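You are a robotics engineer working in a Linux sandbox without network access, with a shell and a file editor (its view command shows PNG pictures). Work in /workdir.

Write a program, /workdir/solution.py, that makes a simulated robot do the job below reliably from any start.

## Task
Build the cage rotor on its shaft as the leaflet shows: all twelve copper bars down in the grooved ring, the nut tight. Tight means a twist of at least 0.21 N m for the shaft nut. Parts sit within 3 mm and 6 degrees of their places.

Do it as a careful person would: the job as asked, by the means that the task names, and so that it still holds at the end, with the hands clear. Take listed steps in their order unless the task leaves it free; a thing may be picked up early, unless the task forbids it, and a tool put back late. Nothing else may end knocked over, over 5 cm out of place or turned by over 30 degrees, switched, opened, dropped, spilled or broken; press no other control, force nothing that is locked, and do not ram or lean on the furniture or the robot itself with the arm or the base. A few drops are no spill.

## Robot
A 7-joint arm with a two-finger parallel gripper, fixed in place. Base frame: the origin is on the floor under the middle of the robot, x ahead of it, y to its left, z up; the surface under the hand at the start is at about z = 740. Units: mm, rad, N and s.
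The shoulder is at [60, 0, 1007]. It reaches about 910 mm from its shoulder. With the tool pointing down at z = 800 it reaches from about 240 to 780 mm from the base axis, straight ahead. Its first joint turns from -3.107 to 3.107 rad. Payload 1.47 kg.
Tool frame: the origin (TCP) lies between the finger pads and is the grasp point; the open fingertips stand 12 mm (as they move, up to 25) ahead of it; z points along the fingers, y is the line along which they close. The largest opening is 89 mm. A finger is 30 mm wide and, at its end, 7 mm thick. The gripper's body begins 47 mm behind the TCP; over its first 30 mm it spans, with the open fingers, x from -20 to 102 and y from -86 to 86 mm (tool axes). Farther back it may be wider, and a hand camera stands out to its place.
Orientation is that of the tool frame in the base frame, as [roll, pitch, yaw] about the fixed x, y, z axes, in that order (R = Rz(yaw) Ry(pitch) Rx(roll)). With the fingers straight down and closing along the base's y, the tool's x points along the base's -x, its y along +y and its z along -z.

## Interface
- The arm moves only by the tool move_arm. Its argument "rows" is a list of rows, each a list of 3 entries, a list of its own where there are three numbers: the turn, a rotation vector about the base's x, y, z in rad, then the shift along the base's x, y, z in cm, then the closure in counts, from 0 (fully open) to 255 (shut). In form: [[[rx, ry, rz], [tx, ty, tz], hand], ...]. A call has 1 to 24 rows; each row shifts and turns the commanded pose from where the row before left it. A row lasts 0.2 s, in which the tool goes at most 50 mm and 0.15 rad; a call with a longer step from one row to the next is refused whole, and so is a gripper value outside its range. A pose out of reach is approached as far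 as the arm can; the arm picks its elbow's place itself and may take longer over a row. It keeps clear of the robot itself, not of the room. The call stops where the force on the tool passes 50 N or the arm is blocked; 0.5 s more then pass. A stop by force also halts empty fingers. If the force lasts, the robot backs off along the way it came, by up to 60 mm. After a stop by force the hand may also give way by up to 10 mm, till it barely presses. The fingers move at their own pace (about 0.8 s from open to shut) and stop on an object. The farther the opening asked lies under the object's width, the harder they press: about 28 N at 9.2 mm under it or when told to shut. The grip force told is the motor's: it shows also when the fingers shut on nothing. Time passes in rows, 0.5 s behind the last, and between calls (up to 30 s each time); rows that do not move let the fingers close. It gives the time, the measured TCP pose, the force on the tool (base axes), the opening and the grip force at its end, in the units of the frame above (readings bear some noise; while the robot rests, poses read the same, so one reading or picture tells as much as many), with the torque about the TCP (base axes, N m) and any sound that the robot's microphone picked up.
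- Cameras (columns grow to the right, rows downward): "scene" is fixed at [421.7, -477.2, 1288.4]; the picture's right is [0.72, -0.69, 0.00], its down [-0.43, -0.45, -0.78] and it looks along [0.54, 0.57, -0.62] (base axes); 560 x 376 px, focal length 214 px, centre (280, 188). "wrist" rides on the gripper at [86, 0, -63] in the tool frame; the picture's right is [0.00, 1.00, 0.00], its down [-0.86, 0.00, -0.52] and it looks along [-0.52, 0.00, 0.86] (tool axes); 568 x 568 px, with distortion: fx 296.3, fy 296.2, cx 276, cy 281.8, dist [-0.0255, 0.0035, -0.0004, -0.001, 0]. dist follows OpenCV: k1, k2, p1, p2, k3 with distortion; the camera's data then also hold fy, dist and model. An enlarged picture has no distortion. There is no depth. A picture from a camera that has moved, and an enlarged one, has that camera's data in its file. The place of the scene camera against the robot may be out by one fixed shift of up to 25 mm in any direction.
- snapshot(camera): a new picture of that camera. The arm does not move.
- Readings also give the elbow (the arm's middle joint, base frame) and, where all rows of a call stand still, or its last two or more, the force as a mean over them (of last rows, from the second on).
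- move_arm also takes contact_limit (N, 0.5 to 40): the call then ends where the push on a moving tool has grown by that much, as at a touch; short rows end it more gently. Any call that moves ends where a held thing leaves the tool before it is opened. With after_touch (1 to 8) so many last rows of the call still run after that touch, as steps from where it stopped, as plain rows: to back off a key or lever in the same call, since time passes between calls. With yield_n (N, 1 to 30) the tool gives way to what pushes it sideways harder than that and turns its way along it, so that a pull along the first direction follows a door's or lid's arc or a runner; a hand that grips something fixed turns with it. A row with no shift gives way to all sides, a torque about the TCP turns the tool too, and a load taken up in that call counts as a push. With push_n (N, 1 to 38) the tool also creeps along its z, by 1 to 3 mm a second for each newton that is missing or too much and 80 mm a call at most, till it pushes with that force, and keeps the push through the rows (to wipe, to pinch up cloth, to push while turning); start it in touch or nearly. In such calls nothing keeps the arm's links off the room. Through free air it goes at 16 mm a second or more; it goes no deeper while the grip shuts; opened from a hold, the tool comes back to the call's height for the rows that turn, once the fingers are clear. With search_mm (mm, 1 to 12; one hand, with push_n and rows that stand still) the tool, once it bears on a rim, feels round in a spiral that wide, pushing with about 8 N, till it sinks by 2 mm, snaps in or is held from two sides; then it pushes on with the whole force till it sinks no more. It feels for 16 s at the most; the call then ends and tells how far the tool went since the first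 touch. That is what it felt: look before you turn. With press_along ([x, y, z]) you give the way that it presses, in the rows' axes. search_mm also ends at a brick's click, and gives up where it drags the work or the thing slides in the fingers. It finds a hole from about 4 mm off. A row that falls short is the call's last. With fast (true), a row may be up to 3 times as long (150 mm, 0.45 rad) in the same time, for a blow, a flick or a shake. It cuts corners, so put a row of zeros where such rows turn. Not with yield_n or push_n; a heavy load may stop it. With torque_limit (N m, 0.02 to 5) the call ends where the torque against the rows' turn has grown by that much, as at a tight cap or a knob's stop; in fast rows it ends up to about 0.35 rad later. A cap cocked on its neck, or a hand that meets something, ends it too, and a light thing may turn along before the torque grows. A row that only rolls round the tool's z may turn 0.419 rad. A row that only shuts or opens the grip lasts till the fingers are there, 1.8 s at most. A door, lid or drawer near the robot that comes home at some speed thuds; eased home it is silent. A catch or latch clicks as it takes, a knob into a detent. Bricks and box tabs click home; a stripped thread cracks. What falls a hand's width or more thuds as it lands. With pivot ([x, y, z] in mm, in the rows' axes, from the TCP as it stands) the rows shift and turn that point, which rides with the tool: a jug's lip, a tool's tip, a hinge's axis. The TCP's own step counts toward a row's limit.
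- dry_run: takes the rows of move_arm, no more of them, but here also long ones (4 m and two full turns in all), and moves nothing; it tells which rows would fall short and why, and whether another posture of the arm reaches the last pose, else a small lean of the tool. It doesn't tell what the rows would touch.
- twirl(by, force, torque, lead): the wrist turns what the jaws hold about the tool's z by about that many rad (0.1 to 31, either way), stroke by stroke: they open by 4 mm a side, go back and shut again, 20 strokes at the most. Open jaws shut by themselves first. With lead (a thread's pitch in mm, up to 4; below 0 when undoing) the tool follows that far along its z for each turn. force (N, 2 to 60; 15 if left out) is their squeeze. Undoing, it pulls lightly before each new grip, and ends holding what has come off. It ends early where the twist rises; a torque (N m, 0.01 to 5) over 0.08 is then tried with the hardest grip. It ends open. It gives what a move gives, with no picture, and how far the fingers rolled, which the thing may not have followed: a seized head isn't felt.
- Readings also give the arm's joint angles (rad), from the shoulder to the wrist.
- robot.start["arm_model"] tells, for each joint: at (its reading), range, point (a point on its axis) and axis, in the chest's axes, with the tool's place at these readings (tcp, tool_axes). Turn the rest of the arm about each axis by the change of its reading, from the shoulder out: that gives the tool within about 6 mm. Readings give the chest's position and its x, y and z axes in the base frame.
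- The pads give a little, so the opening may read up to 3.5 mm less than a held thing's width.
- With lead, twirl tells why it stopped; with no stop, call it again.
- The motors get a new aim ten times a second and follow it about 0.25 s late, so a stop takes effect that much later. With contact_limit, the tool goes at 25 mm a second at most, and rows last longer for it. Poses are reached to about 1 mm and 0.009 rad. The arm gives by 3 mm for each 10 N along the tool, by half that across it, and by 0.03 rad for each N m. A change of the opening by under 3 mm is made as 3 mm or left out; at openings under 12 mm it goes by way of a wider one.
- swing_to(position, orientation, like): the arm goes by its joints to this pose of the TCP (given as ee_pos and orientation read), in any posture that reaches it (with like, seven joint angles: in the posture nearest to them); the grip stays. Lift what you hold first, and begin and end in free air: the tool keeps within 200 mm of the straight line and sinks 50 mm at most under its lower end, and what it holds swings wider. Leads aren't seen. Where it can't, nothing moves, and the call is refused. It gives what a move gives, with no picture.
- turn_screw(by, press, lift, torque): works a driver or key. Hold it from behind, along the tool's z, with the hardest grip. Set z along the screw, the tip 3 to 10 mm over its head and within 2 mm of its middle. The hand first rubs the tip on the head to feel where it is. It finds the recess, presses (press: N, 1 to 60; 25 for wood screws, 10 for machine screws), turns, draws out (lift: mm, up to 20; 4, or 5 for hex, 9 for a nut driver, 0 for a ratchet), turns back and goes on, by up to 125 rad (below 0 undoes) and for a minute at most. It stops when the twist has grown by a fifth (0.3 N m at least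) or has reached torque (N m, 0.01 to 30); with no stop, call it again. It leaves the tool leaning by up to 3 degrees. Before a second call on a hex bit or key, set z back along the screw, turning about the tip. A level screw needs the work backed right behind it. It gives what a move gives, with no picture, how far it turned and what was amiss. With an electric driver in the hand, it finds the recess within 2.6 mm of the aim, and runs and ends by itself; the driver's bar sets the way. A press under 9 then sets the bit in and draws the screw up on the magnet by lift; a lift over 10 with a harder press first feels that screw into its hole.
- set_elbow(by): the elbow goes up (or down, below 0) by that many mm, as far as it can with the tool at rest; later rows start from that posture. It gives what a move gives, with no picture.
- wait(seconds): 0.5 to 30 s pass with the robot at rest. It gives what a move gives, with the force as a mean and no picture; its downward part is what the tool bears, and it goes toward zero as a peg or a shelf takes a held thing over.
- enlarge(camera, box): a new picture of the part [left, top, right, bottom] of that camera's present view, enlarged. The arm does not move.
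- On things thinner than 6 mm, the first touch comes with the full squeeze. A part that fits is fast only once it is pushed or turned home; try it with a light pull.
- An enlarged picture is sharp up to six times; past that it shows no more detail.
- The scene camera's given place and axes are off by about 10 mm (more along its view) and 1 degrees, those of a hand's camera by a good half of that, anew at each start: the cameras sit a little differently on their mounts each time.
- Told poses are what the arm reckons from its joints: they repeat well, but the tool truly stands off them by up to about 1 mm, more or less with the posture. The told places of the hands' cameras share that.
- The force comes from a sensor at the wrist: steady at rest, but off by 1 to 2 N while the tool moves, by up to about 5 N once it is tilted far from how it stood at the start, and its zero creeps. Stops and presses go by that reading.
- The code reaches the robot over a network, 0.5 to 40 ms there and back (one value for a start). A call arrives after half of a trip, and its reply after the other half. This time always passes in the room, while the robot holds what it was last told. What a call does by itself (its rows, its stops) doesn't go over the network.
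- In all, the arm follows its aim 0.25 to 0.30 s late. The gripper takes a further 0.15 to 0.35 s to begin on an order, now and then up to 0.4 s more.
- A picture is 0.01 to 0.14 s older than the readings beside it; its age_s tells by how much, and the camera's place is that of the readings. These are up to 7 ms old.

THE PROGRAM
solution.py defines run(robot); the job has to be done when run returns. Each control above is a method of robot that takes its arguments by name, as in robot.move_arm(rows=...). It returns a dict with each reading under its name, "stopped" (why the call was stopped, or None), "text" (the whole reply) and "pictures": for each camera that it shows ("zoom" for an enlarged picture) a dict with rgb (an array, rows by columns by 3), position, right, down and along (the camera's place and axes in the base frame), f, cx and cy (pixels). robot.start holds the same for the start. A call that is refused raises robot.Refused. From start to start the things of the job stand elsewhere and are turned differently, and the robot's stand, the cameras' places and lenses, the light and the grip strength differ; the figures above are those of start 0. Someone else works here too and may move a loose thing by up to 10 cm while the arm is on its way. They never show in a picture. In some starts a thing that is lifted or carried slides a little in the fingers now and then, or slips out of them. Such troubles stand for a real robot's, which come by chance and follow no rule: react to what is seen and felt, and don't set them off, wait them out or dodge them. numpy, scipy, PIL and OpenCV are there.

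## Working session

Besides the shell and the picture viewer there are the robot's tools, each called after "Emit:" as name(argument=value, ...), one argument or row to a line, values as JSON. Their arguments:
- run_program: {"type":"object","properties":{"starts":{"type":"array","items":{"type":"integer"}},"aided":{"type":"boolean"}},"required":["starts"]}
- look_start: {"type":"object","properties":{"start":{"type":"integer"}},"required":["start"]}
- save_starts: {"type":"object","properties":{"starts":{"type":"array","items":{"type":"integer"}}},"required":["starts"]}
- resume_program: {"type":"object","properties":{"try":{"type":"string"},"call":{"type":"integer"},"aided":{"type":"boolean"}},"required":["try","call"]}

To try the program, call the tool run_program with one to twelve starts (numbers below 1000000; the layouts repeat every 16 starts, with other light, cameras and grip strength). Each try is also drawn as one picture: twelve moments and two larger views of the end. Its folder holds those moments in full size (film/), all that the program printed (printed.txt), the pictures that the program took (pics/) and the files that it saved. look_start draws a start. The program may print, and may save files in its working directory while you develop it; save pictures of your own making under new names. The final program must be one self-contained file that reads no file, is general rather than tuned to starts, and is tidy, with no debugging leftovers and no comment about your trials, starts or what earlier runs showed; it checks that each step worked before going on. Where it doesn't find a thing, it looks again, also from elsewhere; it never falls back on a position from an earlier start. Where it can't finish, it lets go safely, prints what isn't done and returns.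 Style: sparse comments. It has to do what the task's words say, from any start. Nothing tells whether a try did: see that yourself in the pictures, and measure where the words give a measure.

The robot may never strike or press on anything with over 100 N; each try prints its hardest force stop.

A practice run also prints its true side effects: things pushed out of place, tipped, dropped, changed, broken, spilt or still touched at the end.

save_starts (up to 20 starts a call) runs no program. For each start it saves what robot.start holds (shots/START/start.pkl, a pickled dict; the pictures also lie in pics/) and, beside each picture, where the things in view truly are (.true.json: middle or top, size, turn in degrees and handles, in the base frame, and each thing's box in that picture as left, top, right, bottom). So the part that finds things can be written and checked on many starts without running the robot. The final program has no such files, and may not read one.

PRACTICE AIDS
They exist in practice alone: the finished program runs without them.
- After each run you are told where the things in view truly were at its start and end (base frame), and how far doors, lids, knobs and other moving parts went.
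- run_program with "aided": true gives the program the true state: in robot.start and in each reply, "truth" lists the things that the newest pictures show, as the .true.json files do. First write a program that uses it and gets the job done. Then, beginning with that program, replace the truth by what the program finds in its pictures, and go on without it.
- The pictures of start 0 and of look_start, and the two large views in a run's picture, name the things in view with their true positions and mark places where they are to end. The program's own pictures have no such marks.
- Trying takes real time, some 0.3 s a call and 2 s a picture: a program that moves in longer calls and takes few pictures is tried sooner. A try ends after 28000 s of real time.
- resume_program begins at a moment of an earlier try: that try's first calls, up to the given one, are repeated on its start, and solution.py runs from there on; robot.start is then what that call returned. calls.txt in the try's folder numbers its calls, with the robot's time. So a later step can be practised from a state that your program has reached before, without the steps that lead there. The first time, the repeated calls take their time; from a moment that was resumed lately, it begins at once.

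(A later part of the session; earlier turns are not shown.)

```bash
cd /workdir; cat src/a_head.py src/b_view.py src/c_find.py
```

```text
"""Builds a cage rotor: grooved ring, four packs, twelve bars, drilled ring, collar, nut.

Units are mm, rad and N, in the robot's base frame. A frame is a 4x4 matrix; a stance
of the tool is [x, y, z, yaw, lean x, lean y], where yaw points toward the hand camera.
"""
import contextlib
import itertools
from dataclasses import dataclass

import cv2
import numpy as np
from scipy.spatial.transform import Rotation

X, Y, Z = np.eye(3)
TABLE = 740.0
SHOULDER = np.array([60.0, 0.0, 1007.0])

# The fixture, as heights over the floor.
PLATE_TOP, CHUCK_TOP, SHOULDER_TOP = TABLE + 12, TABLE + 44, TABLE + 54
STACK_TOP, THREAD_TOP, SHAFT_TOP = TABLE + 110, TABLE + 141, TABLE + 151
BAR_SEAT, NUT_START = TABLE + 48, TABLE + 135
HOLE_CIRCLE, THREAD_PITCH = 22.5, 1.5
HOLE_ANGLES = np.arange(12) * np.pi / 6
BOLTS = np.array([[x, y, 0] for x in (-43, 43) for y in (-53, 53)])

RACK_TOP, BAR_IN_RACK = TABLE + 30, TABLE + 6
RACK_HALF = (98.0, 36.0)
RACK_HOLES = np.array([[32 * (i - 2.5), y, 0] for y in (-22, 22) for i in range(6)])


@dataclass(frozen=True)
class Kind:
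    name: str
    radius: float
    height: float
    bore: float = 0.0
    hole: float = 0.0
    copper: bool = False
    gap: float = 2.0  # from its underside up to the fingertips


GROOVED = Kind('grooved ring', 29, 10, 16, copper=True)
PACK = Kind('lamination pack', 29, 14, 8.2, hole=3.3)
BAR = Kind('copper bar', 3, 74, copper=True)
LYING_BAR = Kind('section of a lying bar', 3, 6, gap=0.6)
DRILLED = Kind('drilled ring', 29, 10, 16, hole=3.5, copper=True)
COLLAR = Kind('spacer collar', 13, 16, 8.25, gap=4)
NUT = Kind('shaft nut', 14.5, 12, 8.2)


class Failed(Exception):
    """A step didn't work."""


def log(*words):  #D
    with open('log.txt', 'a') as file:  #D
        with np.printoptions(precision=2, suppress=True, linewidth=200):  #D
            print(*[round(float(w), 3) if isinstance(w, (float, np.floating)) else w for w in words], file=file)  #D
#D
#D
# ---------------------------------------------------------------- geometry

def norm(v):
    return float(np.linalg.norm(v))


def unit(v):
    return v / np.maximum(np.linalg.norm(v, axis=-1, keepdims=True), 1e-9)


def wrap(angle, period=2 * np.pi):
    return (angle + period / 2) % period - period / 2


def heading(angle):
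    return np.array([np.cos(angle), np.sin(angle), 0.0])


def bearing(v):
    return float(np.arctan2(v[1], v[0]))


def rotation(vector):
    return Rotation.from_rotvec(vector).as_matrix()


def turn_of(matrix):
    return Rotation.from_matrix(matrix).as_rotvec()


def swing(a, b):
    """The shortest turn from direction a to direction b."""
    axis = np.cross(a, b)
    return axis / max(norm(axis), 1e-12) * np.arctan2(norm(axis), a @ b)


def frame(position, axes=np.eye(3)):
    result = np.eye(4)
    result[:3, :3], result[:3, 3] = axes, position
    return result


def upright(position, yaw=0.0):
    return frame(position, rotation(yaw * Z))


def inverse(pose):
    return np.linalg.inv(pose)


def carry(pose, points):
    return np.asarray(points) @ pose[:3, :3].T + pose[:3, 3]


def nudged(pose, twist):
    """The pose shifted, and turned about its own origin, along the base's axes."""
    return frame(pose[:3, 3] + twist[:3], rotation(twist[3:]) @ pose[:3, :3])


def tilt_of(pose):
    return float(np.arccos(min(1.0, abs(pose[2, 2]))))


def azimuth(position):
    return bearing(position[:2] - SHOULDER[:2])


def stance(position, yaw, tilt=0.0):
    """A positive tilt raises the camera and points the fingers toward its side."""
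    position = np.asarray(position, float)
    yaw = azimuth(position) + wrap(yaw - azimuth(position))
    return np.r_[position, yaw, tilt * np.sin(yaw), -tilt * np.cos(yaw)]


def frame_of(q):
    return frame(q[:3], rotation([q[4], q[5], 0]) @ rotation(q[3] * Z) @ np.diag([1.0, -1, -1]))


def stance_of(pose, near_yaw=None):
    lean = swing(-Z, pose[:3, 2])
    yaw = bearing(rotation(-lean) @ pose[:3, 0])
    near_yaw = azimuth(pose[:3, 3]) if near_yaw is None else near_yaw
    return np.r_[pose[:3, 3], near_yaw + wrap(yaw - near_yaw), lean[:2]]


def shifted(q, by):
    return np.r_[q[:3] + by, q[3:]]


# ---------------------------------------------------------------- pictures

def told_frame(picture):
    u, _, v = np.linalg.svd(np.transpose([picture['right'], picture['down'], picture['along']]))
    return frame(picture['position'], u @ v)


def mounted(told, mount):
    return told @ frame(mount[:3], rotation(mount[3:]))


def sample(image, pixels):
    flat = np.asarray(pixels, np.float32).reshape(-1, 2)
    padded = np.vstack([flat, np.zeros((-len(flat) % 1024, 2), np.float32)]).reshape(-1, 1024, 2)
    values = cv2.remap(image, padded, None, cv2.INTER_LINEAR, borderMode=cv2.BORDER_REPLICATE)
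    return values.reshape(-1, *image.shape[2:])[:len(flat)].reshape(*pixels.shape[:-1], *image.shape[2:])


def edge_field(tones):
    """Edge directions as double-angle vectors, whose length saturates for clear edges."""
    gx = cv2.Sobel(tones, cv2.CV_32F, 1, 0, scale=1 / 8)
    gy = cv2.Sobel(tones, cv2.CV_32F, 0, 1, scale=1 / 8)
    xx, yy, xy = (gx * gx).sum(2), (gy * gy).sum(2), (gx * gy).sum(2)
    floor = max(0.15 ** 2, 6 * float(np.median(xx + yy)))
    return np.dstack([xx - yy, 2 * xy]) / (xx + yy + floor)[..., None], np.sqrt(floor)


class View:
    """One picture with its camera; mount is the shared correction of the camera's pose."""

    def __init__(self, picture, mount):
        self.rgb = np.asarray(picture['rgb'], np.float32)
        self.f, self.centre = picture['f'], np.array([picture['cx'], picture['cy']])
        self.told, self.mount = told_frame(picture), mount
        self.tones = cv2.GaussianBlur(np.sqrt(self.rgb + 4), (0, 0), 0.8)
        self.field, self.grain = edge_field(self.tones)

    @property
    def pose(self):
        return mounted(self.told, self.mount)

    @property
    def eye(self):
        return self.pose[:3, 3]

    def project(self, points):
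        seen = carry(inverse(self.pose), points)
        return seen[..., :2] / np.maximum(seen[..., 2:], 1) * self.f + self.centre

    def inside(self, pixels, border=3):
        return ((pixels > border) & (pixels < np.array(self.rgb.shape[1::-1]) - 1 - border)).all(-1)

    def scale(self, point):
        """Pixels to the millimetre."""
        return self.f / max(carry(inverse(self.pose), point)[2], 20)

    def on_plane(self, pixels, z):
        rays = np.c_[(np.reshape(pixels, (-1, 2)) - self.centre) / self.f, np.ones(np.size(pixels) // 2)]
        rays = rays @ self.pose[:3, :3].T
        return self.eye + rays * ((z - self.eye[2]) / np.minimum(rays[:, 2], -0.3))[:, None]

    def colour(self, points):
        return sample(self.rgb, self.project(points))

    def plan(self, z):
        """The picture laid on the plane z, one pixel to the mm, with its validity and origin."""
        rows, columns = self.rgb.shape[:2]
        corners = self.on_plane([[0, 0], [columns, 0], [0, rows], [columns, rows]], z)[:, :2]
        low = np.maximum(corners.min(0), [120, -800]).astype(int)
        high = np.maximum(np.minimum(corners.max(0), [1080, 620]).astype(int), low + 80)
        x, y = np.meshgrid(np.arange(low[0], high[0]), np.arange(low[1], high[1]))
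        pixels = self.project(np.dstack([x, y, np.full(x.shape, z)]))
        blur = 0.4 * self.scale(np.r_[(low + high) / 2, z])
        return sample(cv2.GaussianBlur(self.rgb, (0, 0), blur), pixels), self.inside(pixels), low

    def normals(self, points, tangents):
        pixels = self.project(points)
        along = self.project(points + 0.01 * tangents) - pixels
        along /= np.maximum(np.linalg.norm(along, axis=-1, keepdims=True), 1e-12)
        return pixels, along[..., ::-1] * [-1, 1]

    def agreement(self, points, tangents, field=None):
        """How clearly an edge of the expected direction runs through each point."""
        pixels, normal = self.normals(points, tangents)
        found = sample(self.field if field is None else field, pixels)
        nx, ny = normal[..., 0], normal[..., 1]
        return (found[..., 0] * (nx * nx - ny * ny) + found[..., 1] * 2 * nx * ny) * self.inside(pixels)

    def edge_offsets(self, points, tangents, spread):
        """For each point: pixels per mm of its motion, pixels to the edge nearby, and a weight."""
        pixels, normal = self.normals(points, tangents)
        steps = np.linspace(-2.5 * spread - 1, 2.5 * spread + 1, int(min(61, 10 * spread + 9)))
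        line = pixels[:, None] + normal[:, None] * steps[:, None]
        side = max(0.7, spread / 12) * normal[:, None]
        strength = np.linalg.norm(sample(self.tones, line + side) - sample(self.tones, line - side), axis=2)
        pull = strength ** 3 * np.exp(-steps ** 2 / (2 * spread ** 2)) + 1e-12
        offset = (pull * steps).sum(1) / pull.sum(1)
        strength = (pull * strength).sum(1) / pull.sum(1)
        weight = self.inside(pixels) * strength ** 2 / (strength ** 2 + (4 * self.grain) ** 2)
        slope = np.stack([((self.project(points + 0.01 * axis) - pixels) * normal).sum(1) / 0.01
                          for axis in (X, Y, Z)], axis=1)
        return slope, offset, weight / (1 + (offset / spread) ** 2)


# ---------------------------------------------------------------- shapes
# A shape maps the eye's place, in the thing's own frame, to the curves seen from there.
# A curve is an array of points with their tangents.

def circle(radius, z, centre=(0, 0), count=48):
    a = (np.arange(count) + 0.5) * 2 * np.pi / count
    return np.c_[centre[0] + radius * np.cos(a), centre[1] + radius * np.sin(a), np.full(count, z),
                 -np.sin(a), np.cos(a), np.zeros(count)]


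def line(a, b, count=16):
    a, b = np.array(a, float), np.array(b, float)
    return np.c_[np.linspace(a, b, count), np.tile((b - a) / norm(b - a), (count, 1))]


def rectangle(half_x, half_y, z):
    sides = [line([s * half_x, -0.85 * half_y, z], [s * half_x, 0.85 * half_y, z]) for s in (-1, 1)]
    return np.vstack(sides + [line([-0.85 * half_x, s * half_y, z], [0.85 * half_x, s * half_y, z]) for s in (-1, 1)])


def flanks(radius, low, high, eye, centre=(0, 0), count=8):
    """The two lines that bound a cylinder as the eye sees it."""
    toward = eye[:2] - centre
    spread = np.arccos(min(1.0, radius / max(norm(toward), 1e-6)))
    feet = [np.r_[centre, 0] + radius * heading(bearing(toward) + s * spread) for s in (-1, 1)]
    return np.vstack([line(foot + low * Z, foot + high * Z, count) for foot in feet])


def facing(curve, eye):
    return curve[((eye - curve[:, :3])[:, :2] * curve[:, :2]).sum(1) > 0]


def unhidden(curve, eye, radius, low, high):
    """Drops the points that a cylinder on the z axis hides."""
    rays = curve[:, None, :3] + (eye - curve[:, None, :3]) * np.linspace(0.01, 0.9, 80)[:, None]
    within = (np.hypot(rays[..., 0], rays[..., 1]) < radius) & (rays[..., 2] > low) & (rays[..., 2] < high)
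    return curve[~within.any(1)]


def part_shape(kind):
    """A ring about its middle; the keyway lies along x and the groove opens toward z."""
    def curves(eye):
        side = 1 if eye[2] > 0 else -1
        face = side * (kind.height / 2 - 0.8)
        found = [circle(kind.radius, face, count=72), circle(kind.bore, face)]
        if kind.hole:
            found.append(np.vstack([circle(kind.hole, face, HOLE_CIRCLE * heading(a)[:2], 12) for a in HOLE_ANGLES]))
        if kind is GROOVED and side > 0:
            found += [circle(26.4, face), circle(18.6, face)]
        if norm(eye[:2]) > kind.radius + 0.25 * abs(eye[2]):
            found.append(np.vstack([facing(circle(kind.radius, -face), eye), flanks(kind.radius, -face, face, eye, count=4)]))
        return found
    return curves


def on_shaft(shape, pose):
    """The shape of a part at this pose, less what the shaft hides."""
    top = SHAFT_TOP - pose[2, 3]
    return lambda eye: [unhidden(curve, eye, 9.5, 0, top) for curve in shape(eye)]


def fixture_shape(eye):
    """About the foot of the shaft's axis, on the table."""
    lower = [circle(15.5, 52.9), circle(33, 42.6, count=72), rectangle(55, 65, 10.8)]
    for radius, low, high in ((10.5, 54, 141), (7, 141, 151), (32.5, 12, 42)):
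        lower = [unhidden(curve, eye, radius, low, high) for curve in lower]
    return [circle(4.5, 151.1, count=32), circle(6, 149.6, count=32), *lower]


def key_shape(eye):
    """The key's outer edges and its foot, for a key along x."""
    edges = [line([10.3, y, 58], [10.3, y, 107], 24) for y in (-2, 2)]
    return [unhidden(curve, eye, 8.3, 54, 141) for curve in edges]


def rack_shape(eye):
    """About the middle of its top."""
    holes = np.vstack([circle(4, 0, hole[:2], 10) for hole in RACK_HOLES])
    return [rectangle(*RACK_HALF, -0.7), holes]


def standing_bar_shape(length):
    """The top of a bar that stands out by that length."""
    return lambda eye: [flanks(3, 38 - length, 35, eye, count=20), circle(2, 37, count=24), circle(3, 36, count=32)]


# ---------------------------------------------------------------- fitting

SLIDE, SLIDE_TURN, MOVE, MOVE_TURN, ANY = [0, 1], [0, 1, 5], [0, 1, 2], [0, 1, 2, 5], [0, 1, 2, 3, 4, 5]


def curves_at(view, shape, pose):
    return [curve for curve in shape(carry(inverse(pose), view.eye)) if len(curve)]


def placed(curve, pose):
    return carry(pose, curve[:, :3]), curve[:, 3:] @ pose[:3, :3].T


def grid(*spans):
    """All twists with the given (index, reach, step) spans."""
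    axes = [[0.0]] * 6
    for index, reach, step in spans:
        axes[index] = np.arange(-reach, reach + step / 2, step)
    return np.array(list(itertools.product(*axes)))


def search(view, shape, pose, twists, blur):
    """The best of the poses that the twists give, judged on edges blurred by so many mm."""
    field = cv2.GaussianBlur(view.field, (0, 0), max(0.8, blur * view.scale(pose[:3, 3])))
    curves = curves_at(view, shape, pose)
    shares = np.concatenate([np.full(len(curve), 1 / len(curve)) for curve in curves])
    points, tangents = placed(np.vstack(curves), frame(np.zeros(3), pose[:3, :3]))
    scores = []
    for batch in np.array_split(twists, len(twists) // 500 + 1):
        turns = rotation(batch[:, 3:]).transpose(0, 2, 1)
        moved = points @ turns + (pose[:3, 3] + batch[:, :3])[:, None]
        scores.append(view.agreement(moved, tangents @ turns, field) @ shares)
    return nudged(pose, twists[np.concatenate(scores).argmax()])


def spreads(view, pose, start):
    """Search widths in pixels, from start mm down to about a pixel."""
    widest = max(1.5, start * view.scale(pose[:3, 3]))
    return np.r_[np.geomspace(widest, 1.3, 10), 1.3, 1.3]


def refine(view, shape, pose, free, start=1.0, axes=np.eye(3)):
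    """Draws the shape onto the edges; free lists the shifts and turns, along axes, that may change."""
    basis = np.kron(np.eye(2), axes)[:, free]
    damping = np.diag(np.array([0.05, 0.05, 0.05, 20, 20, 20])[free])
    for spread in spreads(view, pose, start):
        points, tangents = placed(np.vstack(curves_at(view, shape, pose)), pose)
< truncated lines 387-532 >
...umed only as far as needed."""
    expected, axes = view.tool @ held, level_axes(view.tool)
    shape, best = on_shaft(part_shape(kind), expected), Thing(kind, expected, -1)
    usual = ANY if kind.hole else ANY[:5] if kind is GROOVED else [1, 2]
    for more, spans in (([], []), ([4], [(2, 16, 1), (4, 0.5, 0.025)]), ([0, 4], [(0, 12, 1.5), (2, 15, 1.5), (4, 0.5, 0.05)])):
        pose = search(view, shape, expected, grid(*spans) @ np.kron(np.eye(2), axes).T, 0.7)
        for start in (1.0, 0.4):
            pose = refine(view, shape, pose, sorted({*usual, *more}), start, axes)
        shares = support(view, shape, pose)[:3]
        score = (shares.mean() + shares.min()) / 2
        if DEBUG: log('   held', more, shares, (inverse(view.tool) @ pose)[:3, 3] - held[:3, 3])  #D
        if score > best.score + 0.08:
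            best = Thing(kind, pose, score)
        if best.score > 0.8:
            break
    return best


def foot_in_sight(view, pose):
    """The point on the held bar's line that the camera sees where its foot is, and how clear that end is."""
    heights, window = np.arange(-80, 15, 0.2), np.r_[np.ones(40), -np.ones(40)] / 40
    front = bearing(carry(inverse(pose), view.eye))
    lines = [3 * heading(front + aside) + np.outer(heights, Z) for aside in (-0.5, 0, 0.5)]
    copper = np.clip(5 * redness(view.colour(carry(pose, lines))).max(0) - 0.5, 0, 1)
    contrast = np.convolve(copper, window, 'valid')
    return carry(pose, (heights[contrast.argmax() + 40] - 0.3) * Z), contrast.max()


def swung_to(foot, pose, tool):
    """The held bar with its foot at that place, as it still passes between the pads."""
    grip = carry(pose, carry(inverse(pose) @ tool, 14 * Z)[2] * Z)
    axes = rotation(swing(pose[:3, 2], grip - foot)) @ pose[:3, :3]
    return frame(foot + 37 * axes[:, 2], axes)


def fit_held_bar(view, held):
    """The end of the copper gives the line of sight to the foot; the top shows how far along it the foot is."""
    expected, axes = view.tool @ held, view.tool[:3, :3]
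    foot, contrast = foot_in_sight(view, expected)
    ray = unit(foot - view.eye)
    field = cv2.GaussianBlur(view.field, (0, 0), 0.3 * view.scale(carry(expected, 37 * Z)))
    aside = -0.12 * carry(inverse(view.tool), view.eye)[1] * axes[:, 1]

    def copper(points):
        red, green, _ = view.colour(points + aside).T
        return np.clip((red - green) / (red + green + 10), 0.06, 0.2).mean()

    def match(depth):
        pose = swung_to(foot + depth * ray, expected, view.tool)
        points, tangents = placed(circle(2, 37, count=24), pose)
        across = abs(tangents @ axes[:, 1])
        back = -heading(bearing(carry(inverse(pose), view.eye)))
        shank, beyond = np.outer(np.linspace(26, 37, 12), Z), 37 * Z + np.outer(np.linspace(3, 12, 12), back)
        risen = max(0, (pose - expected)[:3, 3] @ expected[:3, 2])
        return (view.agreement(points, tangents, field) @ across / across.sum() - 0.003 * abs(depth) - 0.03 * risen
                + 5 * (copper(carry(pose, shank)) - copper(carry(pose, beyond))))

    depth = max(np.arange(-45, 45, 0.3), key=match)
    if DEBUG: log('   depth', depth, contrast, match(depth), match(0))  #D
    pose = swung_to(foot + depth * ray, expected, view.tool)
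    pose = refine(view, lambda eye: [flanks(3, -35, -15, eye, count=30)], pose, [1], 0.4, axes)
    off_centre = carry(inverse(view.tool), pose[:3, 3])[1]
    return Thing(BAR, frame((np.clip(off_centre, -0.6, 0.6) - off_centre) * axes[:, 1]) @ pose, contrast)


def fit_standing_bar(view, top, floor, twists, free):
    """Fits an upright bar whose top is near the given one."""
    pose = search(view, standing_bar_shape(10), upright(top - 37 * Z), twists, 0.3)
    shape = standing_bar_shape(max(6, pose[2, 3] + 37 - floor))
    pose = refine(view, shape, pose, free, 0.4, rotation(bearing(view.eye - top) * Z))
    shares = support(view, shape, pose)
    copper = redness(np.median(view.colour(carry(pose, np.outer(np.linspace(28, 37, 10), Z))), axis=0)) > 0.2
    return Thing(BAR, pose, shares.mean() * (1 if copper else 0.5))


def fit_on_shaft(view, kind, seated, reach):
    """Fits a ring on the shaft, up to that far over its seat, where it may also lie askew."""
    play = kind.bore - 6 if reach > 5 else 0
    spans = [(2, reach / 2 + 1.5, 1 if play else 0.5), (0, play, max(1, play / 5)), (1, play, max(1, play / 5))]
    turns = [(5, np.pi / 12, np.pi / 45)] if kind.hole else []
    plain = on_shaft(part_shape(kind), seated)
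    pose = search(view, lambda eye: plain(eye)[:2] if play else plain(eye), nudged(seated, np.r_[reach / 2 * Z, 0, 0, 0]),
                  grid(*spans, *([] if play else turns)), 1.0 if play else 0.5)
    shape = on_shaft(part_shape(kind), pose)
    if play:
        pose = refine(view, lambda eye: shape(eye)[:2], pose, [0, 1, 2, 3, 4], 2.0)
        pose = search(view, shape, pose, grid(*turns), 0.5)
    pose = refine(view, shape, pose, (ANY if kind.hole else ANY[:5]) if play else (MOVE_TURN if kind.hole else MOVE), 0.8)
    return judged(view, kind, pose, shape)


def stands_in(views, hole):
    """Whether a bar stands in that hole of the rack."""
    marks = []
    for view in views:
        points = hole + np.outer(np.linspace(15, 48, 12), Z)
        if view.inside(view.project(points), 15).all():
            shifts = grid((0, 3, 1), (1, 3, 1))[:, :3]
            marks.append(max(coppery(view.colour(points + shift)).mean() for shift in shifts))
    if DEBUG: log('   stands', np.array(marks))  #D
    return bool(marks) and np.mean(marks) > 0.6


def flat_parts(view, level=TABLE):
    """The parts that lie flat on the level."""
    found = []
    for place, kinds in round_places(view, level + 12):
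        pixel = view.project(place)
        fits = [fit_flat(view, kind, view.on_plane(pixel, level + kind.height - 0.8)[0] - (kind.height / 2 - 0.8) * Z, 1)
                for kind in kinds]
        if kinds[0] is NUT:
            fits = [max(fits, key=lambda fit: small_part_match(view, fit))]
        found.append(max(fits, key=lambda fit: fit.score))
        if DEBUG: log('   cand', place, [(f.kind.name[:5], round(f.score, 2), face_colour(view, f.kind, f.pose).round()) for f in fits])  #D
    return distinct([thing for thing in found if thing.score > 0.6])


def small_part_match(view, thing):
    """Tells the nut from the collar, by their sizes and the bright face of the nut."""
    shape = part_shape(thing.kind)
    edges = np.mean([view.agreement(*placed(c, thing.pose)).mean() for c in curves_at(view, shape, thing.pose)[:2]])
    around = np.median(view.colour(placed(circle(24, -thing.kind.height / 2), thing.pose)[0]), axis=0)
    shine = np.log((face_colour(view, thing.kind, thing.pose)[1] + 5) / (0.6 * around[1] + 5))
    return edges + 0.3 * np.clip(shine, -1, 1) * (1 if thing.kind is NUT else -1)


def distinct(things):
    kept = []
    for thing in sorted(things, key=lambda t: -t.score - t.kind.radius / 50):
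        if all(norm((thing.place - other.place)[:2]) > 0.8 * (thing.kind.radius + other.kind.radius) for other in kept):
            kept.append(thing)
    return kept


def patches(mask, origin, least, most):
    """Middle and direction of the long side of each patch of a fitting area."""
    mask = cv2.morphologyEx(mask.astype(np.uint8), cv2.MORPH_CLOSE, np.ones((5, 5)))
    mask = cv2.morphologyEx(mask, cv2.MORPH_OPEN, np.ones((9, 9)))
    for contour in cv2.findContours(mask, cv2.RETR_EXTERNAL, cv2.CHAIN_APPROX_SIMPLE)[0]:
        middle, (width, height), angle = cv2.minAreaRect(contour)
        if least < width * height < most:
            yield origin + middle, np.radians(angle + (90 if height > width else 0))


def best_of(view, shape, guesses, twists, least):
    found = []
    for pose in guesses:
        pose = search(view, shape, pose, twists, 2.0)
        pose = refine(view, shape, refine(view, shape, pose, SLIDE_TURN, 2.5), MOVE_TURN, 1.0)
        found.append((support(view, shape, pose).mean(), pose))
        if DEBUG: log('   patch', pose[:3, 3], bearing(pose[:, 0]), support(view, shape, pose))  #D
    return [entry for entry in found if entry[0] > least]


def fixtures_in(view):
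    plan, valid, origin = view.plan(PLATE_TOP)
    red, green, blue = plan.transpose(2, 0, 1)
    mask = valid & (green > 1.12 * red + 2) & (green > 1.02 * blue)
    guesses = [upright(np.r_[middle, TABLE], angle + turn)
               for middle, angle in patches(mask, origin, 8000, 24000) for turn in (0, np.pi / 2)]
    return best_of(view, fixture_shape, guesses, grid((0, 15, 3), (1, 15, 3), (5, 0.1, 0.05)), 0.6)


def racks_in(view):
    plan, valid, origin = view.plan(RACK_TOP)
    mask = valid & (redness(plan) > 0.15) & (plan[..., 1] > 0.6 * plan[..., 0])
    guesses = [upright(np.r_[middle, RACK_TOP], angle) for middle, angle in patches(mask, origin, 9000, 32000)]
    return best_of(view, rack_shape, guesses, grid((0, 21, 3), (1, 21, 3), (5, 0.2, 0.04)), 0.5)


def leaflet_in(views, shaft):
    """The frame at the middle of the leaflet's foot, x pointing into it, and half its width."""
    size = np.array([460, 1000])
    origin = shaft[:2] + [60, -500]
    x, y = np.meshgrid(np.arange(0, size[0], 2.0), np.arange(0, size[1], 2.0))
    points = np.dstack([x + origin[0], y + origin[1], np.full(x.shape, TABLE)])
    paper = np.full(x.shape, np.nan)
    for view in views:
        pixels = view.project(points)
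        seen = view.inside(pixels) & (pixels[..., 1] < view.centre[1])
        paper = np.fmin(paper, np.where(seen, redness(sample(view.rgb, pixels)) > -0.08, np.nan))
    paper = np.nan_to_num(paper, nan=0.5).astype(np.float32)
    along, best = np.arange(-480, 480, 4.0), (0, None)
    for angle, depth in itertools.product(np.arange(-0.4, 0.41, 0.02), np.arange(120, 360, 4.0)):
        foot = shaft[:2] + [depth, 0] + along[:, None] * heading(angle + np.pi / 2)[:2]
        behind, before = (sample(paper, (foot + d * heading(angle)[:2] - origin) / 2) for d in (5, -5))
        runs = np.convolve(behind - before, np.ones(85) / 85, 'same')
        if runs.max() > best[0]:
            best = runs.max(), upright(np.r_[foot[runs.argmax()], TABLE], angle)
    log('leaflet', best[0], best[1][:3, 3], bearing(best[1][:, 0]))  #D
    return best[1] if best[0] > 0.5 else None


# ---------------------------------------------------------------- fallen parts

def has_colour(rgb, kind):
    """Steel is told from the blue table, the green plate and the wooden rack by being grey or dark."""
    if kind.copper:
        return coppery(rgb)
    hue, (red, green, blue) = redness(rgb), rgb.transpose(2, 0, 1)
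    table = np.median(rgb[hue <= np.median(hue)], axis=0)
    grey = (hue > 0.5 * min(redness(table), -0.2)) & (hue < 0.13) & (green < 1.08 * np.maximum(red, blue) + 2)
    grey &= (green < 1.15 * table[1]) | (kind is NUT)
    grey |= rgb.max(2) < 0.22 * table[2]
    return cv2.morphologyEx(grey.astype(np.uint8), cv2.MORPH_OPEN, np.ones((5, 5))) > 0


def strange_patches(view, kind, known):
    """A map of the patches that have the kind's colour and size and that nothing known explains, and their middles."""
    coloured = has_colour(cv2.GaussianBlur(view.rgb, (0, 0), 1.0), kind)
    rows, columns = np.nonzero(coloured[::3, ::3])
    strange = np.zeros_like(coloured[::3, ::3], np.uint8)
    strange[rows, columns] = ~known(view.eye, view.on_plane(3 * np.c_[columns, rows], TABLE))
    side, whole = 2 * kind.radius * kind.height, np.pi * kind.radius ** 2
    _, labels, stats, middles = cv2.connectedComponentsWithStats(cv2.dilate(strange, np.ones((3, 3))))
    places = view.on_plane(3 * middles, TABLE + 8)
    areas = 9 * np.bincount(labels[strange > 0], minlength=len(places)) / np.array([view.scale(p) for p in places]) ** 2
    pieces = (areas < 4 * (side + whole)) & (areas > 0)
    kept = np.kron(pieces[labels] & (strange > 0), np.ones((3, 3)))[1:, 1:]
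    kept = np.pad(kept, ((0, 1), (0, 1)))[:coloured.shape[0], :coloured.shape[1]]
    around = [view.colour(place + circle(70, 0)[:, :3]) for place in places]
    on_table = np.array([np.mean(ring[:, 2] > 1.1 * ring[:, 1]) > 0.25 for ring in around])
    return (coloured * (0.3 + 0.7 * kept)).astype(np.float32), list(places[pieces & on_table & (areas > 0.25 * side)])


def fallen_shape(kind):
    """The outline of a part as seen from its +x and +z sides, and points within it."""
    half, step = kind.height / 2 - 0.8, (kind.radius + kind.height) / 12
    around, along = max(4, int(2 * np.pi * kind.radius / step)), max(2, int(kind.height / step))
    far = circle(kind.radius, -half, count=around)
    outline = [circle(kind.radius, half, count=around), far[far[:, 0] > 0], flanks(kind.radius, -half, half, 1e4 * X, count=along)]
    if kind is BAR:
        return np.vstack(outline), np.outer(np.linspace(-36, 36, 24), Z)
    outline.append(circle(kind.bore, half, count=int(around * kind.bore / kind.radius)))
    return np.vstack(outline), circle(kind.radius - 3, 0, count=24)[:, :3]


def fit_fallen(views, maps, kind, near):
    """Fits a part in any attitude to several views, by a random search that narrows down."""
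    random, (outline, within) = np.random.default_rng(0), fallen_shape(kind)

    def judge(view, colours, field, places, axes):
        toward = view.eye - places
        z = axes * np.sign((axes * toward).sum(1, keepdims=True))
        y = unit(np.cross(z, toward))
        turns = np.stack([np.cross(y, z), y, z], axis=1)
        edges = view.agreement(places[:, None] + outline[:, :3] @ turns, outline[:, 3:] @ turns, field)
        return edges.mean(1), sample(colours, view.project(places[:, None] + within @ turns)).mean(1)

    places = np.r_[near[:2], TABLE] + random.uniform([-100, -100, 0], [100, 100, 100], (8000, 3))
    axes = unit(random.normal(size=places.shape))
    for blur in np.geomspace(9, 0.35, 22):
        depth = kind.radius * np.hypot(axes[:, 0], axes[:, 1]) + kind.height / 2 * abs(axes[:, 2])
        places[:, 2] = np.maximum(places[:, 2], TABLE + depth - 1)
        marks = np.array([judge(view, *(cv2.GaussianBlur(m, (0, 0), blur * view.scale(near)) for m in (colours, view.field)),
                                places, axes) for view, colours in zip(views, maps)])
        order = np.argsort(-(marks[:, 0] * 2 + marks[:, 1]).mean(0))
        best = frame(places[order[0]], rotation(swing(Z, axes[order[0]] * np.sign(axes[order[0], 2]))))
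        edges, colour = np.sort(marks[..., order[0]], axis=0)[1:].mean(0)
        parents = np.tile(order[:150], 16)
        noise = blur * random.lognormal(size=(len(parents), 1)) * random.normal(size=(2, len(parents), 3))
        noise[:, :150] = 0
        places, axes = places[parents] + 0.7 * noise[0], unit(axes[parents] + noise[1] / max(kind.radius, kind.height / 2))
    log('fallen', kind.name, best[:3, 3], best[:3, 2], 'edges', edges, 'colour', colour)  #D
    return Thing(kind, best, min(edges, colour), fallen=True)


DEBUG = False  #D
#D
#D
```

```bash
cd /workdir; sed -n 125,285p src/c_find.py
```

```text
    return np.r_[np.geomspace(widest, 1.3, 10), 1.3, 1.3]


def refine(view, shape, pose, free, start=1.0, axes=np.eye(3)):
    """Draws the shape onto the edges; free lists the shifts and turns, along axes, that may change."""
    basis = np.kron(np.eye(2), axes)[:, free]
    damping = np.diag(np.array([0.05, 0.05, 0.05, 20, 20, 20])[free])
    for spread in spreads(view, pose, start):
        points, tangents = placed(np.vstack(curves_at(view, shape, pose)), pose)
        slope, offset, weight = view.edge_offsets(points, tangents, spread)
        rows = np.c_[slope, np.cross(points - pose[:3, 3], slope)] @ basis
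        step = np.linalg.solve(rows.T * weight @ rows + damping, rows.T * weight @ offset)
        pose = nudged(pose, basis @ step * 1.3)
    return pose


def support(view, shape, pose):
    """For each curve, the share of it that runs along an edge."""
    shares = []
    for curve in curves_at(view, shape, pose):
        points, tangents = placed(curve, pose)
        pixels, normal = view.normals(points, tangents)
        slack = max(1.0, 0.25 * view.scale(pose[:3, 3]))
        double = np.c_[normal[:, 0] ** 2 - normal[:, 1] ** 2, 2 * normal[:, 0] * normal[:, 1]]
        near = [(sample(view.field, pixels + s * slack * normal) * double).sum(1) for s in (-1, 0, 1)]
        shares.append(np.mean((np.max(near, axis=0) > 0.45) & view.inside(pixels)))
    return np.array(shares)


def calibrate(views, fixture):
    """Finds the fixture's pose and the camera's true seat on the hand from several views."""
    mount, sights = views[0].mount, []
    for view in views:
        pose = search(view, fixture_shape, fixture, grid((0, 30, 3), (1, 30, 3), (2, 24, 4)), 2.0)
        pose = search(view, fixture_shape, pose, grid((0, 3, 1), (1, 3, 1), (2, 6, 1.5)), 0.7)
        pose = refine(view, fixture_shape, pose, MOVE_TURN, 1.5)
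        pose = refine(view, fixture_shape, pose, ANY, 0.6)
        log('sight', pose[:3, 3], support(view, fixture_shape, pose))  #D
        if support(view, fixture_shape, pose).mean() > 0.6:
            points, tangents = placed(np.vstack(curves_at(view, fixture_shape, pose)), pose)
            sights.append((view, carry(inverse(pose), points), *view.normals(points, tangents)))
    if len(sights) < 4:
        return None
    for _ in range(6):
        rows, errors = [], []
        for view, local, pixels, normal in sights:
            points, axes = carry(fixture, local), view.pose[:3, :3]
            now = view.project(points)
            slope = np.stack([((view.project(points + 0.01 * a) - now) * normal).sum(1) / 0.01 for a in (X, Y, Z)], 1)
            rows.append(np.c_[-slope @ axes, -np.cross(points - view.eye, slope) @ axes,
                              slope[:, :2], np.cross(points - fixture[:3, 3], slope)[:, 2]])
            errors.append(((pixels - now) * normal).sum(1))
        step = np.linalg.lstsq(np.vstack(rows), np.concatenate(errors), rcond=None)[0]
        mount += step[:6]
        fixture = nudged(fixture, np.r_[step[6:8], 0, 0, 0, step[8]])
    log('mount', mount[:3], mount[3:] * 100, 'fixture', fixture[:3, 3], bearing(fixture[:, 0]), 'rms', [round(float(np.std(e)), 2) for e in errors])  #D
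    return fixture if np.std(np.concatenate(errors)) < 3 else None


def key_bearing(views, fixture):
    """The direction in which the dark key stands out from the shaft."""
    def darkness(angle):
        pose, found = upright(fixture[:3, 3], angle), []
        for view in views:
            if heading(angle) @ (view.eye - fixture[:3, 3]) > 35:
                edges = np.mean([view.agreement(*placed(c, pose)).mean() for c in curves_at(view, key_shape, pose)])
                face = view.colour(placed(line([10.3, 0, 58], [10.3, 0, 107]), pose)[0])
                found.append(edges - np.median(face[:, 2]) / np.median(view.rgb[..., 2]))
        return np.mean(found) if found else -9
    angles = np.radians(np.arange(0, 360, 3.0))
    best = angles[np.argmax([darkness(a) for a in angles])]
    log('key', np.sort([darkness(a) for a in angles])[::-1][:12])  #D
    angles = best + np.radians(np.arange(-3, 3.1, 0.5))
    return wrap(angles[np.argmax([darkness(a) for a in angles])])


# ---------------------------------------------------------------- finding

@dataclass(eq=False)
class Thing:
    kind: Kind
    pose: np.ndarray
    score: float = 0.0
    fallen: bool = False

    @property
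    def place(self):
        return self.pose[:3, 3]


def redness(rgb):
    return (rgb[..., 0] - rgb[..., 2]) / (rgb[..., 0] + rgb[..., 2] + 20)


def coppery(rgb):
    return (redness(rgb) > 0.25) & (rgb[..., 1] < 0.64 * rgb[..., 0])


def round_places(view, z):
    """Places on the plane z where the picture shows a circle of a part's size."""
    plan, valid, origin = view.plan(z)
    field = edge_field(cv2.GaussianBlur(np.sqrt(plan + 4), (0, 0), 0.6))[0] * valid[..., None]
    y, x = np.mgrid[-33:34, -33:34]
    radius, double, places = np.hypot(x, y), 2 * np.arctan2(y, x), []
    for radii, kinds in (((28.7,), (PACK, DRILLED, GROOVED)), ((13.5, 8), (NUT, COLLAR))):
        ring = sum(np.exp(-(radius - r) ** 2 / 1.5) / r for r in radii)
        score = sum(cv2.filter2D(field[..., i].astype(np.float32), -1, (ring * wave(double) / ring.sum()).astype(np.float32))
                    for i, wave in enumerate((np.cos, np.sin)))
        peaks = np.argwhere((score > 0.33) & (score == cv2.dilate(score, np.ones((25, 25)))))
        peaks = sorted(peaks, key=lambda peak: -score[tuple(peak)])[:10]
        places += [(np.r_[origin + peak[::-1], z], kinds) for peak in peaks]
    return places


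def face_colour(view, kind, pose):
    side = np.sign(carry(inverse(pose), view.eye)[2])
    radius = {PACK: 15, DRILLED: 27.5, GROOVED: 22.5}.get(kind, (kind.radius + kind.bore) / 2)
    return np.median(view.colour(placed(circle(radius, side * kind.height / 2), pose)[0]), axis=0)


def judged(view, kind, pose, shape=None):
    """The part with a score for how well the picture bears it out."""
    shares = support(view, shape or part_shape(kind), pose)
    score = shares[:4 if kind is GROOVED else 3 if kind.hole else 2]
    if (redness(face_colour(view, kind, pose)) > 0.22) != kind.copper:
        score = score * 0.5
    return Thing(kind, pose, float(score.mean() + score.min()) / 2)


def keyway_marks(view, pose):
    """For each hole of a pack, how uneven its face is just outside the bore, where the keyway would be."""
    z = np.sign(carry(inverse(pose), view.eye)[2]) * PACK.height / 2
    patch = np.array([[r, y, z] for r in np.arange(9.7, 11.8, 0.25) for y in np.arange(-2.5, 2.6, 0.25)])
    marks = []
    for angle in HOLE_ANGLES:
        tones = sample(view.tones, view.project(carry(pose @ upright([0, 0, 0], angle), patch)))
        marks.append(np.linalg.norm(tones - np.median(tones, axis=0), axis=1).mean())
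    return np.log(marks / np.median(marks))


def fit_flat(view, kind, place, reach=2.0):
    """Fits a part that lies flat near the place."""
    shape, pose = part_shape(kind), upright(place)
    spans = [(0, reach, 1), (1, reach, 1)] + ([(5, np.pi / 12, np.pi / 60)] if kind.hole else [])
    pose = search(view, shape, pose, grid(*spans), 0.6)
    return judged(view, kind, refine(view, shape, pose, SLIDE_TURN if kind.hole else SLIDE, 0.7))


def level_axes(tool):
    """Upright axes whose y is the line along which the fingers close."""
    return rotation((bearing(tool[:, 1]) - np.pi / 2) * Z)


def fit_held_ring(view, kind, held):
    """Fits a ring that should be at that pose in the tool's frame; slides are assumed only as far as needed."""
    expected, axes = view.tool @ held, level_axes(view.tool)
    shape, best = on_shaft(part_shape(kind), expected), Thing(kind, expected, -1)
    usual = ANY if kind.hole else ANY[:5] if kind is GROOVED else [1, 2]
    for more, spans in (([], []), ([4], [(2, 16, 1), (4, 0.5, 0.025)]), ([0, 4], [(0, 12, 1.5), (2, 15, 1.5), (4, 0.5, 0.05)])):
        pose = search(view, shape, expected, grid(*spans) @ np.kron(np.eye(2), axes).T, 0.7)
        for start in (1.0, 0.4):
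```

```bash
cd /workdir; cat src/d_arm.py src/e_room.py
```

```text
# ---------------------------------------------------------------- arm

OPEN = 88.8
LEVERS = np.array([1, 1, 1, 50, 50, 50])
HOME, HOME_JOINTS = stance([430, 0, 1100], 0), [0, -0.3, 0, 2.0, 0, 1.45, 0]


def finger_tip(opening):
    """How far the fingertips stand ahead of the TCP; the fingers swing on 55 mm links."""
    return np.sqrt(55.0 ** 2 - (opening / 2 - 8.9) ** 2) - 30.0


def closure_for(opening):
    return int(np.clip(round((OPEN - opening) / 0.35), 0, 255))


def spare_reach(q):
    """How far the wrist is from the arm's full stretch."""
    along = frame_of(q)[:3, 2]
    flange = q[:3] - 247 * along - SHOULDER
    axial = flange @ along
    return 650 - np.hypot(norm(flange - axial * along) - 76, axial)


def spare_roll(q):
    return 2.85 - 0.6 * norm(q[4:]) - abs(q[3] - azimuth(q))


def reachable(q, spare=8.0):
    flange = carry(frame_of(q), -247 * Z)
    return spare_reach(q) >= spare and spare_roll(q) >= 0 and norm((flange - SHOULDER)[:2]) > 210 + 70 * norm(q[4:]) ** 2


def pulled_in(q):
    while spare_reach(q) < 8 and norm(q[:2] - SHOULDER[:2]) > 250:
        q = shifted(q, -3 * heading(azimuth(q)))
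    return q


def stepped(corners, step, turn):
    """The stances after the first along the corners, at most a step and a turn apart."""
    way = []
    for a, b in zip(corners, corners[1:]):
        count = int(np.ceil(max(norm((b - a)[:3]) / step, (abs(b[3] - a[3]) + norm((b - a)[4:])) / turn) - 1e-6))
        way += [a + (b - a) * (i + 1) / count for i in range(count)]
    return way


class Arm:
    def __init__(self, robot):
        self.robot = robot
        self.closure = 0
        self.mount = np.zeros(6)
        self.lens = robot.start['pictures']['wrist']
        model = robot.start['arm_model']
        tool = frame(np.add(model['tcp'], [0, 0, SHOULDER[2]]), np.transpose(model['tool_axes']))
        self.camera = inverse(tool) @ told_frame(self.lens)
        self.calls = 0  #D
        self.settle(robot.start)

    def settle(self, reply):
        """Takes the measured pose as the aim, as after any call that ended on its own."""
        self.reply = reply
        joints = reply['joint angles']
        self.aim = stance_of(self.tool, azimuth(self.tool[:3, 3]) - joints[6])

    @property
    def tool(self):
        return frame(self.reply['ee_pos'], Rotation.from_euler('xyz', self.reply['orientation']).as_matrix())

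    @property
    def opening(self):
        return self.reply['opening']

    @property
    def force(self):
        return np.array(self.reply['force'])

    def move(self, *goals, step=45.0, turn=0.145, rest=0, **options):
        """Goes through the stances; tells whether the last one was reached."""
        path = [self.aim, *stepped([self.aim, *goals], step, turn)]
        path += path[-1:] * (rest if len(path) > 1 else max(rest, 1))
        for first in range(0, len(path) - 1, 24):
            piece = path[first:first + 25]
            frames = [frame_of(q) for q in piece]
            rows = [[turn_of(b[:3, :3] @ a[:3, :3].T).tolist(), ((b - a)[:3, 3] / 10).tolist(), self.closure]
                    for a, b in zip(frames, frames[1:])]
            self.reply, self.aim = self.robot.move_arm(rows=rows, **options), piece[-1]
            error = inverse(frames[-1]) @ self.tool
            self.calls += 1  #D
            log(f"  #{self.calls} t{self.reply['time']:.0f} mv", self.aim, 'err', self.tool[:3, 3] - self.aim[:3], 'J', np.array(self.reply['joint angles']).round(1), 'F', self.force, 'op', self.opening, self.reply['finger_force'], *[l[:130] for l in self.reply['text'].split('\n') if l.split(':')[0] not in ('time', 'ee_pos', 'orientation', 'force', 'moment', 'opening', 'finger_force', 'joint angles', 'elbow', 'chest position', 'chest axes', 'mean force') and not l.startswith('joints allow')])  #D
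            if self.reply['stopped'] or norm(error[:3, 3]) > 8 or norm(turn_of(error[:3, :3])) > 0.06:
                self.settle(self.reply)
                if "row's line" in (self.reply['stopped'] or ''):
                    self.aim = min(stepped(piece, 0.1, 0.002) + piece[:1], key=lambda q: norm((q - self.aim) * LEVERS))
                return False
        return True

    def grip(self, opening):
        self.closure = closure_for(opening)
        self.move(rest=1)

    @property
    def wound_up(self):
        """Whether the upper arm or the forearm has drifted far round its own axis."""
        joints = self.reply['joint angles']
        return abs(joints[2]) > 0.8 or abs(joints[4]) > 1.2

    def home(self):
        angles = Rotation.from_matrix(frame_of(HOME)[:3, :3]).as_euler('xyz')
        self.calls += 1  #D
        self.settle(self.robot.swing_to(position=HOME[:3].tolist(), orientation=angles.tolist(), like=HOME_JOINTS))
        log(f'  #{self.calls} home', self.reply['joint angles'])  #D

    def picture(self, box=(0.4, 0.4, 0.6, 0.6)):
        """An undistorted part of the hand camera's view; its data also tell exactly where the tool stands."""
        rows, columns = self.lens['rgb'].shape[:2]
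        box = np.round(np.multiply(box, [columns, rows, columns, rows])).astype(int).tolist()
        view = View(self.robot.enlarge(camera='wrist', box=box)['pictures']['zoom'], self.mount)
        view.tool = view.told @ inverse(self.camera)
        drift = stance_of(view.tool, self.aim[3]) - self.aim  #D
        self.aim = stance_of(view.tool, self.aim[3])
        self.calls += 1  #D
        view.number = self.calls  #D
        log(f'  #{self.calls} pic drift', drift * [1, 1, 1, 100, 100, 100])  #D
        return view

    def look(self, points, margin):
        """A picture that takes in the points, with a margin round each."""
        camera = mounted(self.tool @ self.camera, self.mount)
        seen = carry(inverse(camera), np.reshape(points, (-1, 3)))
        depth = np.maximum(seen[:, 2:], 30)
        size = np.array(self.lens['rgb'].shape[1::-1])
        middle = (seen[:, :2] / depth * self.lens['f'] + [self.lens['cx'], self.lens['cy']]) / size
        extra = margin * np.linalg.norm(seen, axis=1, keepdims=True) / depth ** 2 * self.lens['f'] / size
        low, high = (middle - extra).min(0), (middle + extra).max(0)
        half = np.clip((high - low).max() / 2, 1 / 12, 0.5)
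        centre = np.clip((low + high) / 2, half, 1 - half)
        return self.picture(np.r_[centre - half, centre + half])


# ---------------------------------------------------------------- room for the hand

def block(*spans):
    axes = [np.linspace(low, high, int((high - low) / 10) + 2) for low, high in spans]
    return np.stack(np.meshgrid(*axes), axis=-1).reshape(-1, 3)


def hand_points(opening):
    """Points that fill the hand, in the tool's frame."""
    half, tip = opening / 2, finger_tip(opening)
    finger = np.vstack([block((-15, 15), (half, half + 7), (tip - 14, tip)),
                        block((-15, 15), (half, half + 13), (tip - 32, tip - 14)),
                        block((-17, 17), (half, half + 24), (tip - 48, tip - 32)),
                        block((-19, 19), (half, 58 + 0.65 * half), (-65, tip - 55))])
    body = [block((-20, 20), (-50, 50), (-55, -47)), block((-35, 35), (-52, 52), (-95, -80)),
            block((-62, -30), (-22, 22), (-95, -77)), block((35, 70), (-15, 15), (-95, -85)),
            block((70, 102), (-22, 22), (-85, -47)), block((-62, 50), (-55, 55), (-150, -145))]
    return np.vstack([finger, finger * [1, -1, 1], *body])


def part_points(kind):
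    heights = np.linspace(-kind.height / 2, kind.height / 2, int(kind.height / 10) + 2)
    return np.vstack([circle(r, z, count=int(r / 1.5) + 3)[:, :3] for z in heights for r in (kind.radius, kind.bore / 2)])


def outside(side, top):
    return np.where((side > 0) & (top > 0), np.hypot(side, top), np.maximum(side, top))


def from_post(points, middle, radius, top):
    return outside(np.linalg.norm(points[..., :2] - middle[:2], axis=-1) - radius, points[..., 2] - top)


def from_box(points, pose, half, top):
    local = np.abs(carry(inverse(pose), points)[..., :2]) - half
    return outside(outside(local[..., 0], local[..., 1]), points[..., 2] - top)


def from_thing(points, thing):
    local = carry(inverse(thing.pose), points)
    return outside(np.hypot(local[..., 0], local[..., 1]) - thing.kind.radius, abs(local[..., 2]) - thing.kind.height / 2)


class Bench:
    """What is known to stand on the table."""

    def __init__(self):
        self.fixture = self.rack = self.leaflet = None
        self.rotor_top = CHUCK_TOP
        self.loose = []
        self.stock = set()
        self.refuted = []
        self.doubt = False

    @property
    def shaft(self):
        return self.fixture[:3, 3] * [1, 1, 0]

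    def rack_hole(self, index):
        return carry(self.rack, RACK_HOLES[index])

    def lying(self, kind):
        return [thing for thing in self.loose if thing.kind is kind]

    def count(self, kind):
        return len(self.lying(kind)) + len(self.stock) * (kind is BAR)

    def unrefuted(self, kind, place):
        """Whether no close look has yet missed such a part at that place."""
        return all(other is not kind or norm((place - there)[:2]) > 6 for other, there in self.refuted)

    def near_shaft(self, place):
        offset = place[:2] - self.shaft[:2]
        return offset[0] > -200 and abs(offset[1]) < 400

    def headroom(self, points):
        """How far the points have to be raised to clear the shaft and the rotor."""
        radii = np.linalg.norm((points - self.shaft)[:, :2], axis=1)
        floor = np.select([radii < 8.5, radii < 10, radii < 31], [SHAFT_TOP + 3, THREAD_TOP + 1, self.rotor_top + 2], CHUCK_TOP)
        return (floor - points[:, 2]).max()

    def from_leaflet(self, points):
        local = carry(inverse(self.leaflet), points)
        return outside(0.3 * local[..., 2] - 0.95 * local[..., 0], np.maximum(abs(local[..., 1]) - 215, local[..., 2] - 320))

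    def from_rotor(self, points):
        posts = (8.5, SHAFT_TOP), (33, CHUCK_TOP), (29, self.rotor_top)
        return np.min([from_post(points, self.shaft, radius, top) for radius, top in posts], axis=0)

    def from_parts(self, points, but=None):
        gaps = [from_post(points, bolt, 8, PLATE_TOP + 6) for bolt in carry(self.fixture, BOLTS)]
        gaps += [from_thing(points, thing) for thing in self.loose if thing is not but]
        gaps += [from_post(points, self.rack_hole(i), 3, TABLE + 80) for i in self.stock if i != but]
        return np.min(gaps, axis=0)

    def distance(self, points, but=None):
        """The least distance from the points to anything but the table and the thing or rack hole named."""
        gaps = [self.from_rotor(points)]
        if self.leaflet is not None:
            gaps.append(self.from_leaflet(points))
        low = points[points[..., 2] < TABLE + 130]
        if len(low):
            gaps += [self.from_parts(low, but), from_box(low, self.fixture, (55, 65), PLATE_TOP)]
            if self.rack is not None:
                gaps.append(from_box(low, self.rack, RACK_HALF, RACK_TOP))
        return min(gap.min() for gap in gaps)

    def explains(self, eye, spots):
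        """For spots on the table, whether the line of sight to them meets a known thing."""
        heights = np.r_[np.arange(2, 82, 4), np.arange(85, 152, 6)]
        rays = spots[:, None] + (eye - spots)[:, None] * (heights / (eye[2] - TABLE))[:, None]
        gaps = np.minimum(self.from_rotor(rays).min(1) - 1, self.from_parts(rays[:, :20]).min(1))
        return (gaps if self.leaflet is None else np.minimum(gaps, self.from_leaflet(spots))) < 3

    def room(self, q, points, but=None):
        return self.distance(carry(frame_of(q), points), but)

    def route(self, start, goal, points):
        """The lowest way from one stance to another that keeps the points clear."""
        ends = [min(18, self.room(q, points)) - 1 for q in (start, goal)]
        hang = max(q[2] - carry(frame_of(q), points)[:, 2].min() for q in (start, goal))
        options = []
        for height in np.arange(TABLE + 88 + hang, 1200, 20):
            over = [np.r_[q[:2], max(q[2], height), q[3:]] for q in (start, goal)]
            way = [start, *(pulled_in(q) for q in stepped([start, *over, goal], 45, 0.145)[:-1]), goal]
            spare = []
            for q in stepped(way, 15, 0.1):
                away = [norm((q - end)[:2]) for end in (start, goal)]
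                spare.append(self.room(q, points) - min(27, *np.add(ends, 0.5 * np.array(away))))
            options.append((min(spare, default=0), -height, way[1:]))
            if options[-1][0] >= 0:
                break
        return max(options, key=lambda option: option[0] + 0.01 * option[1], default=(0, 0, [goal]))[2]
```

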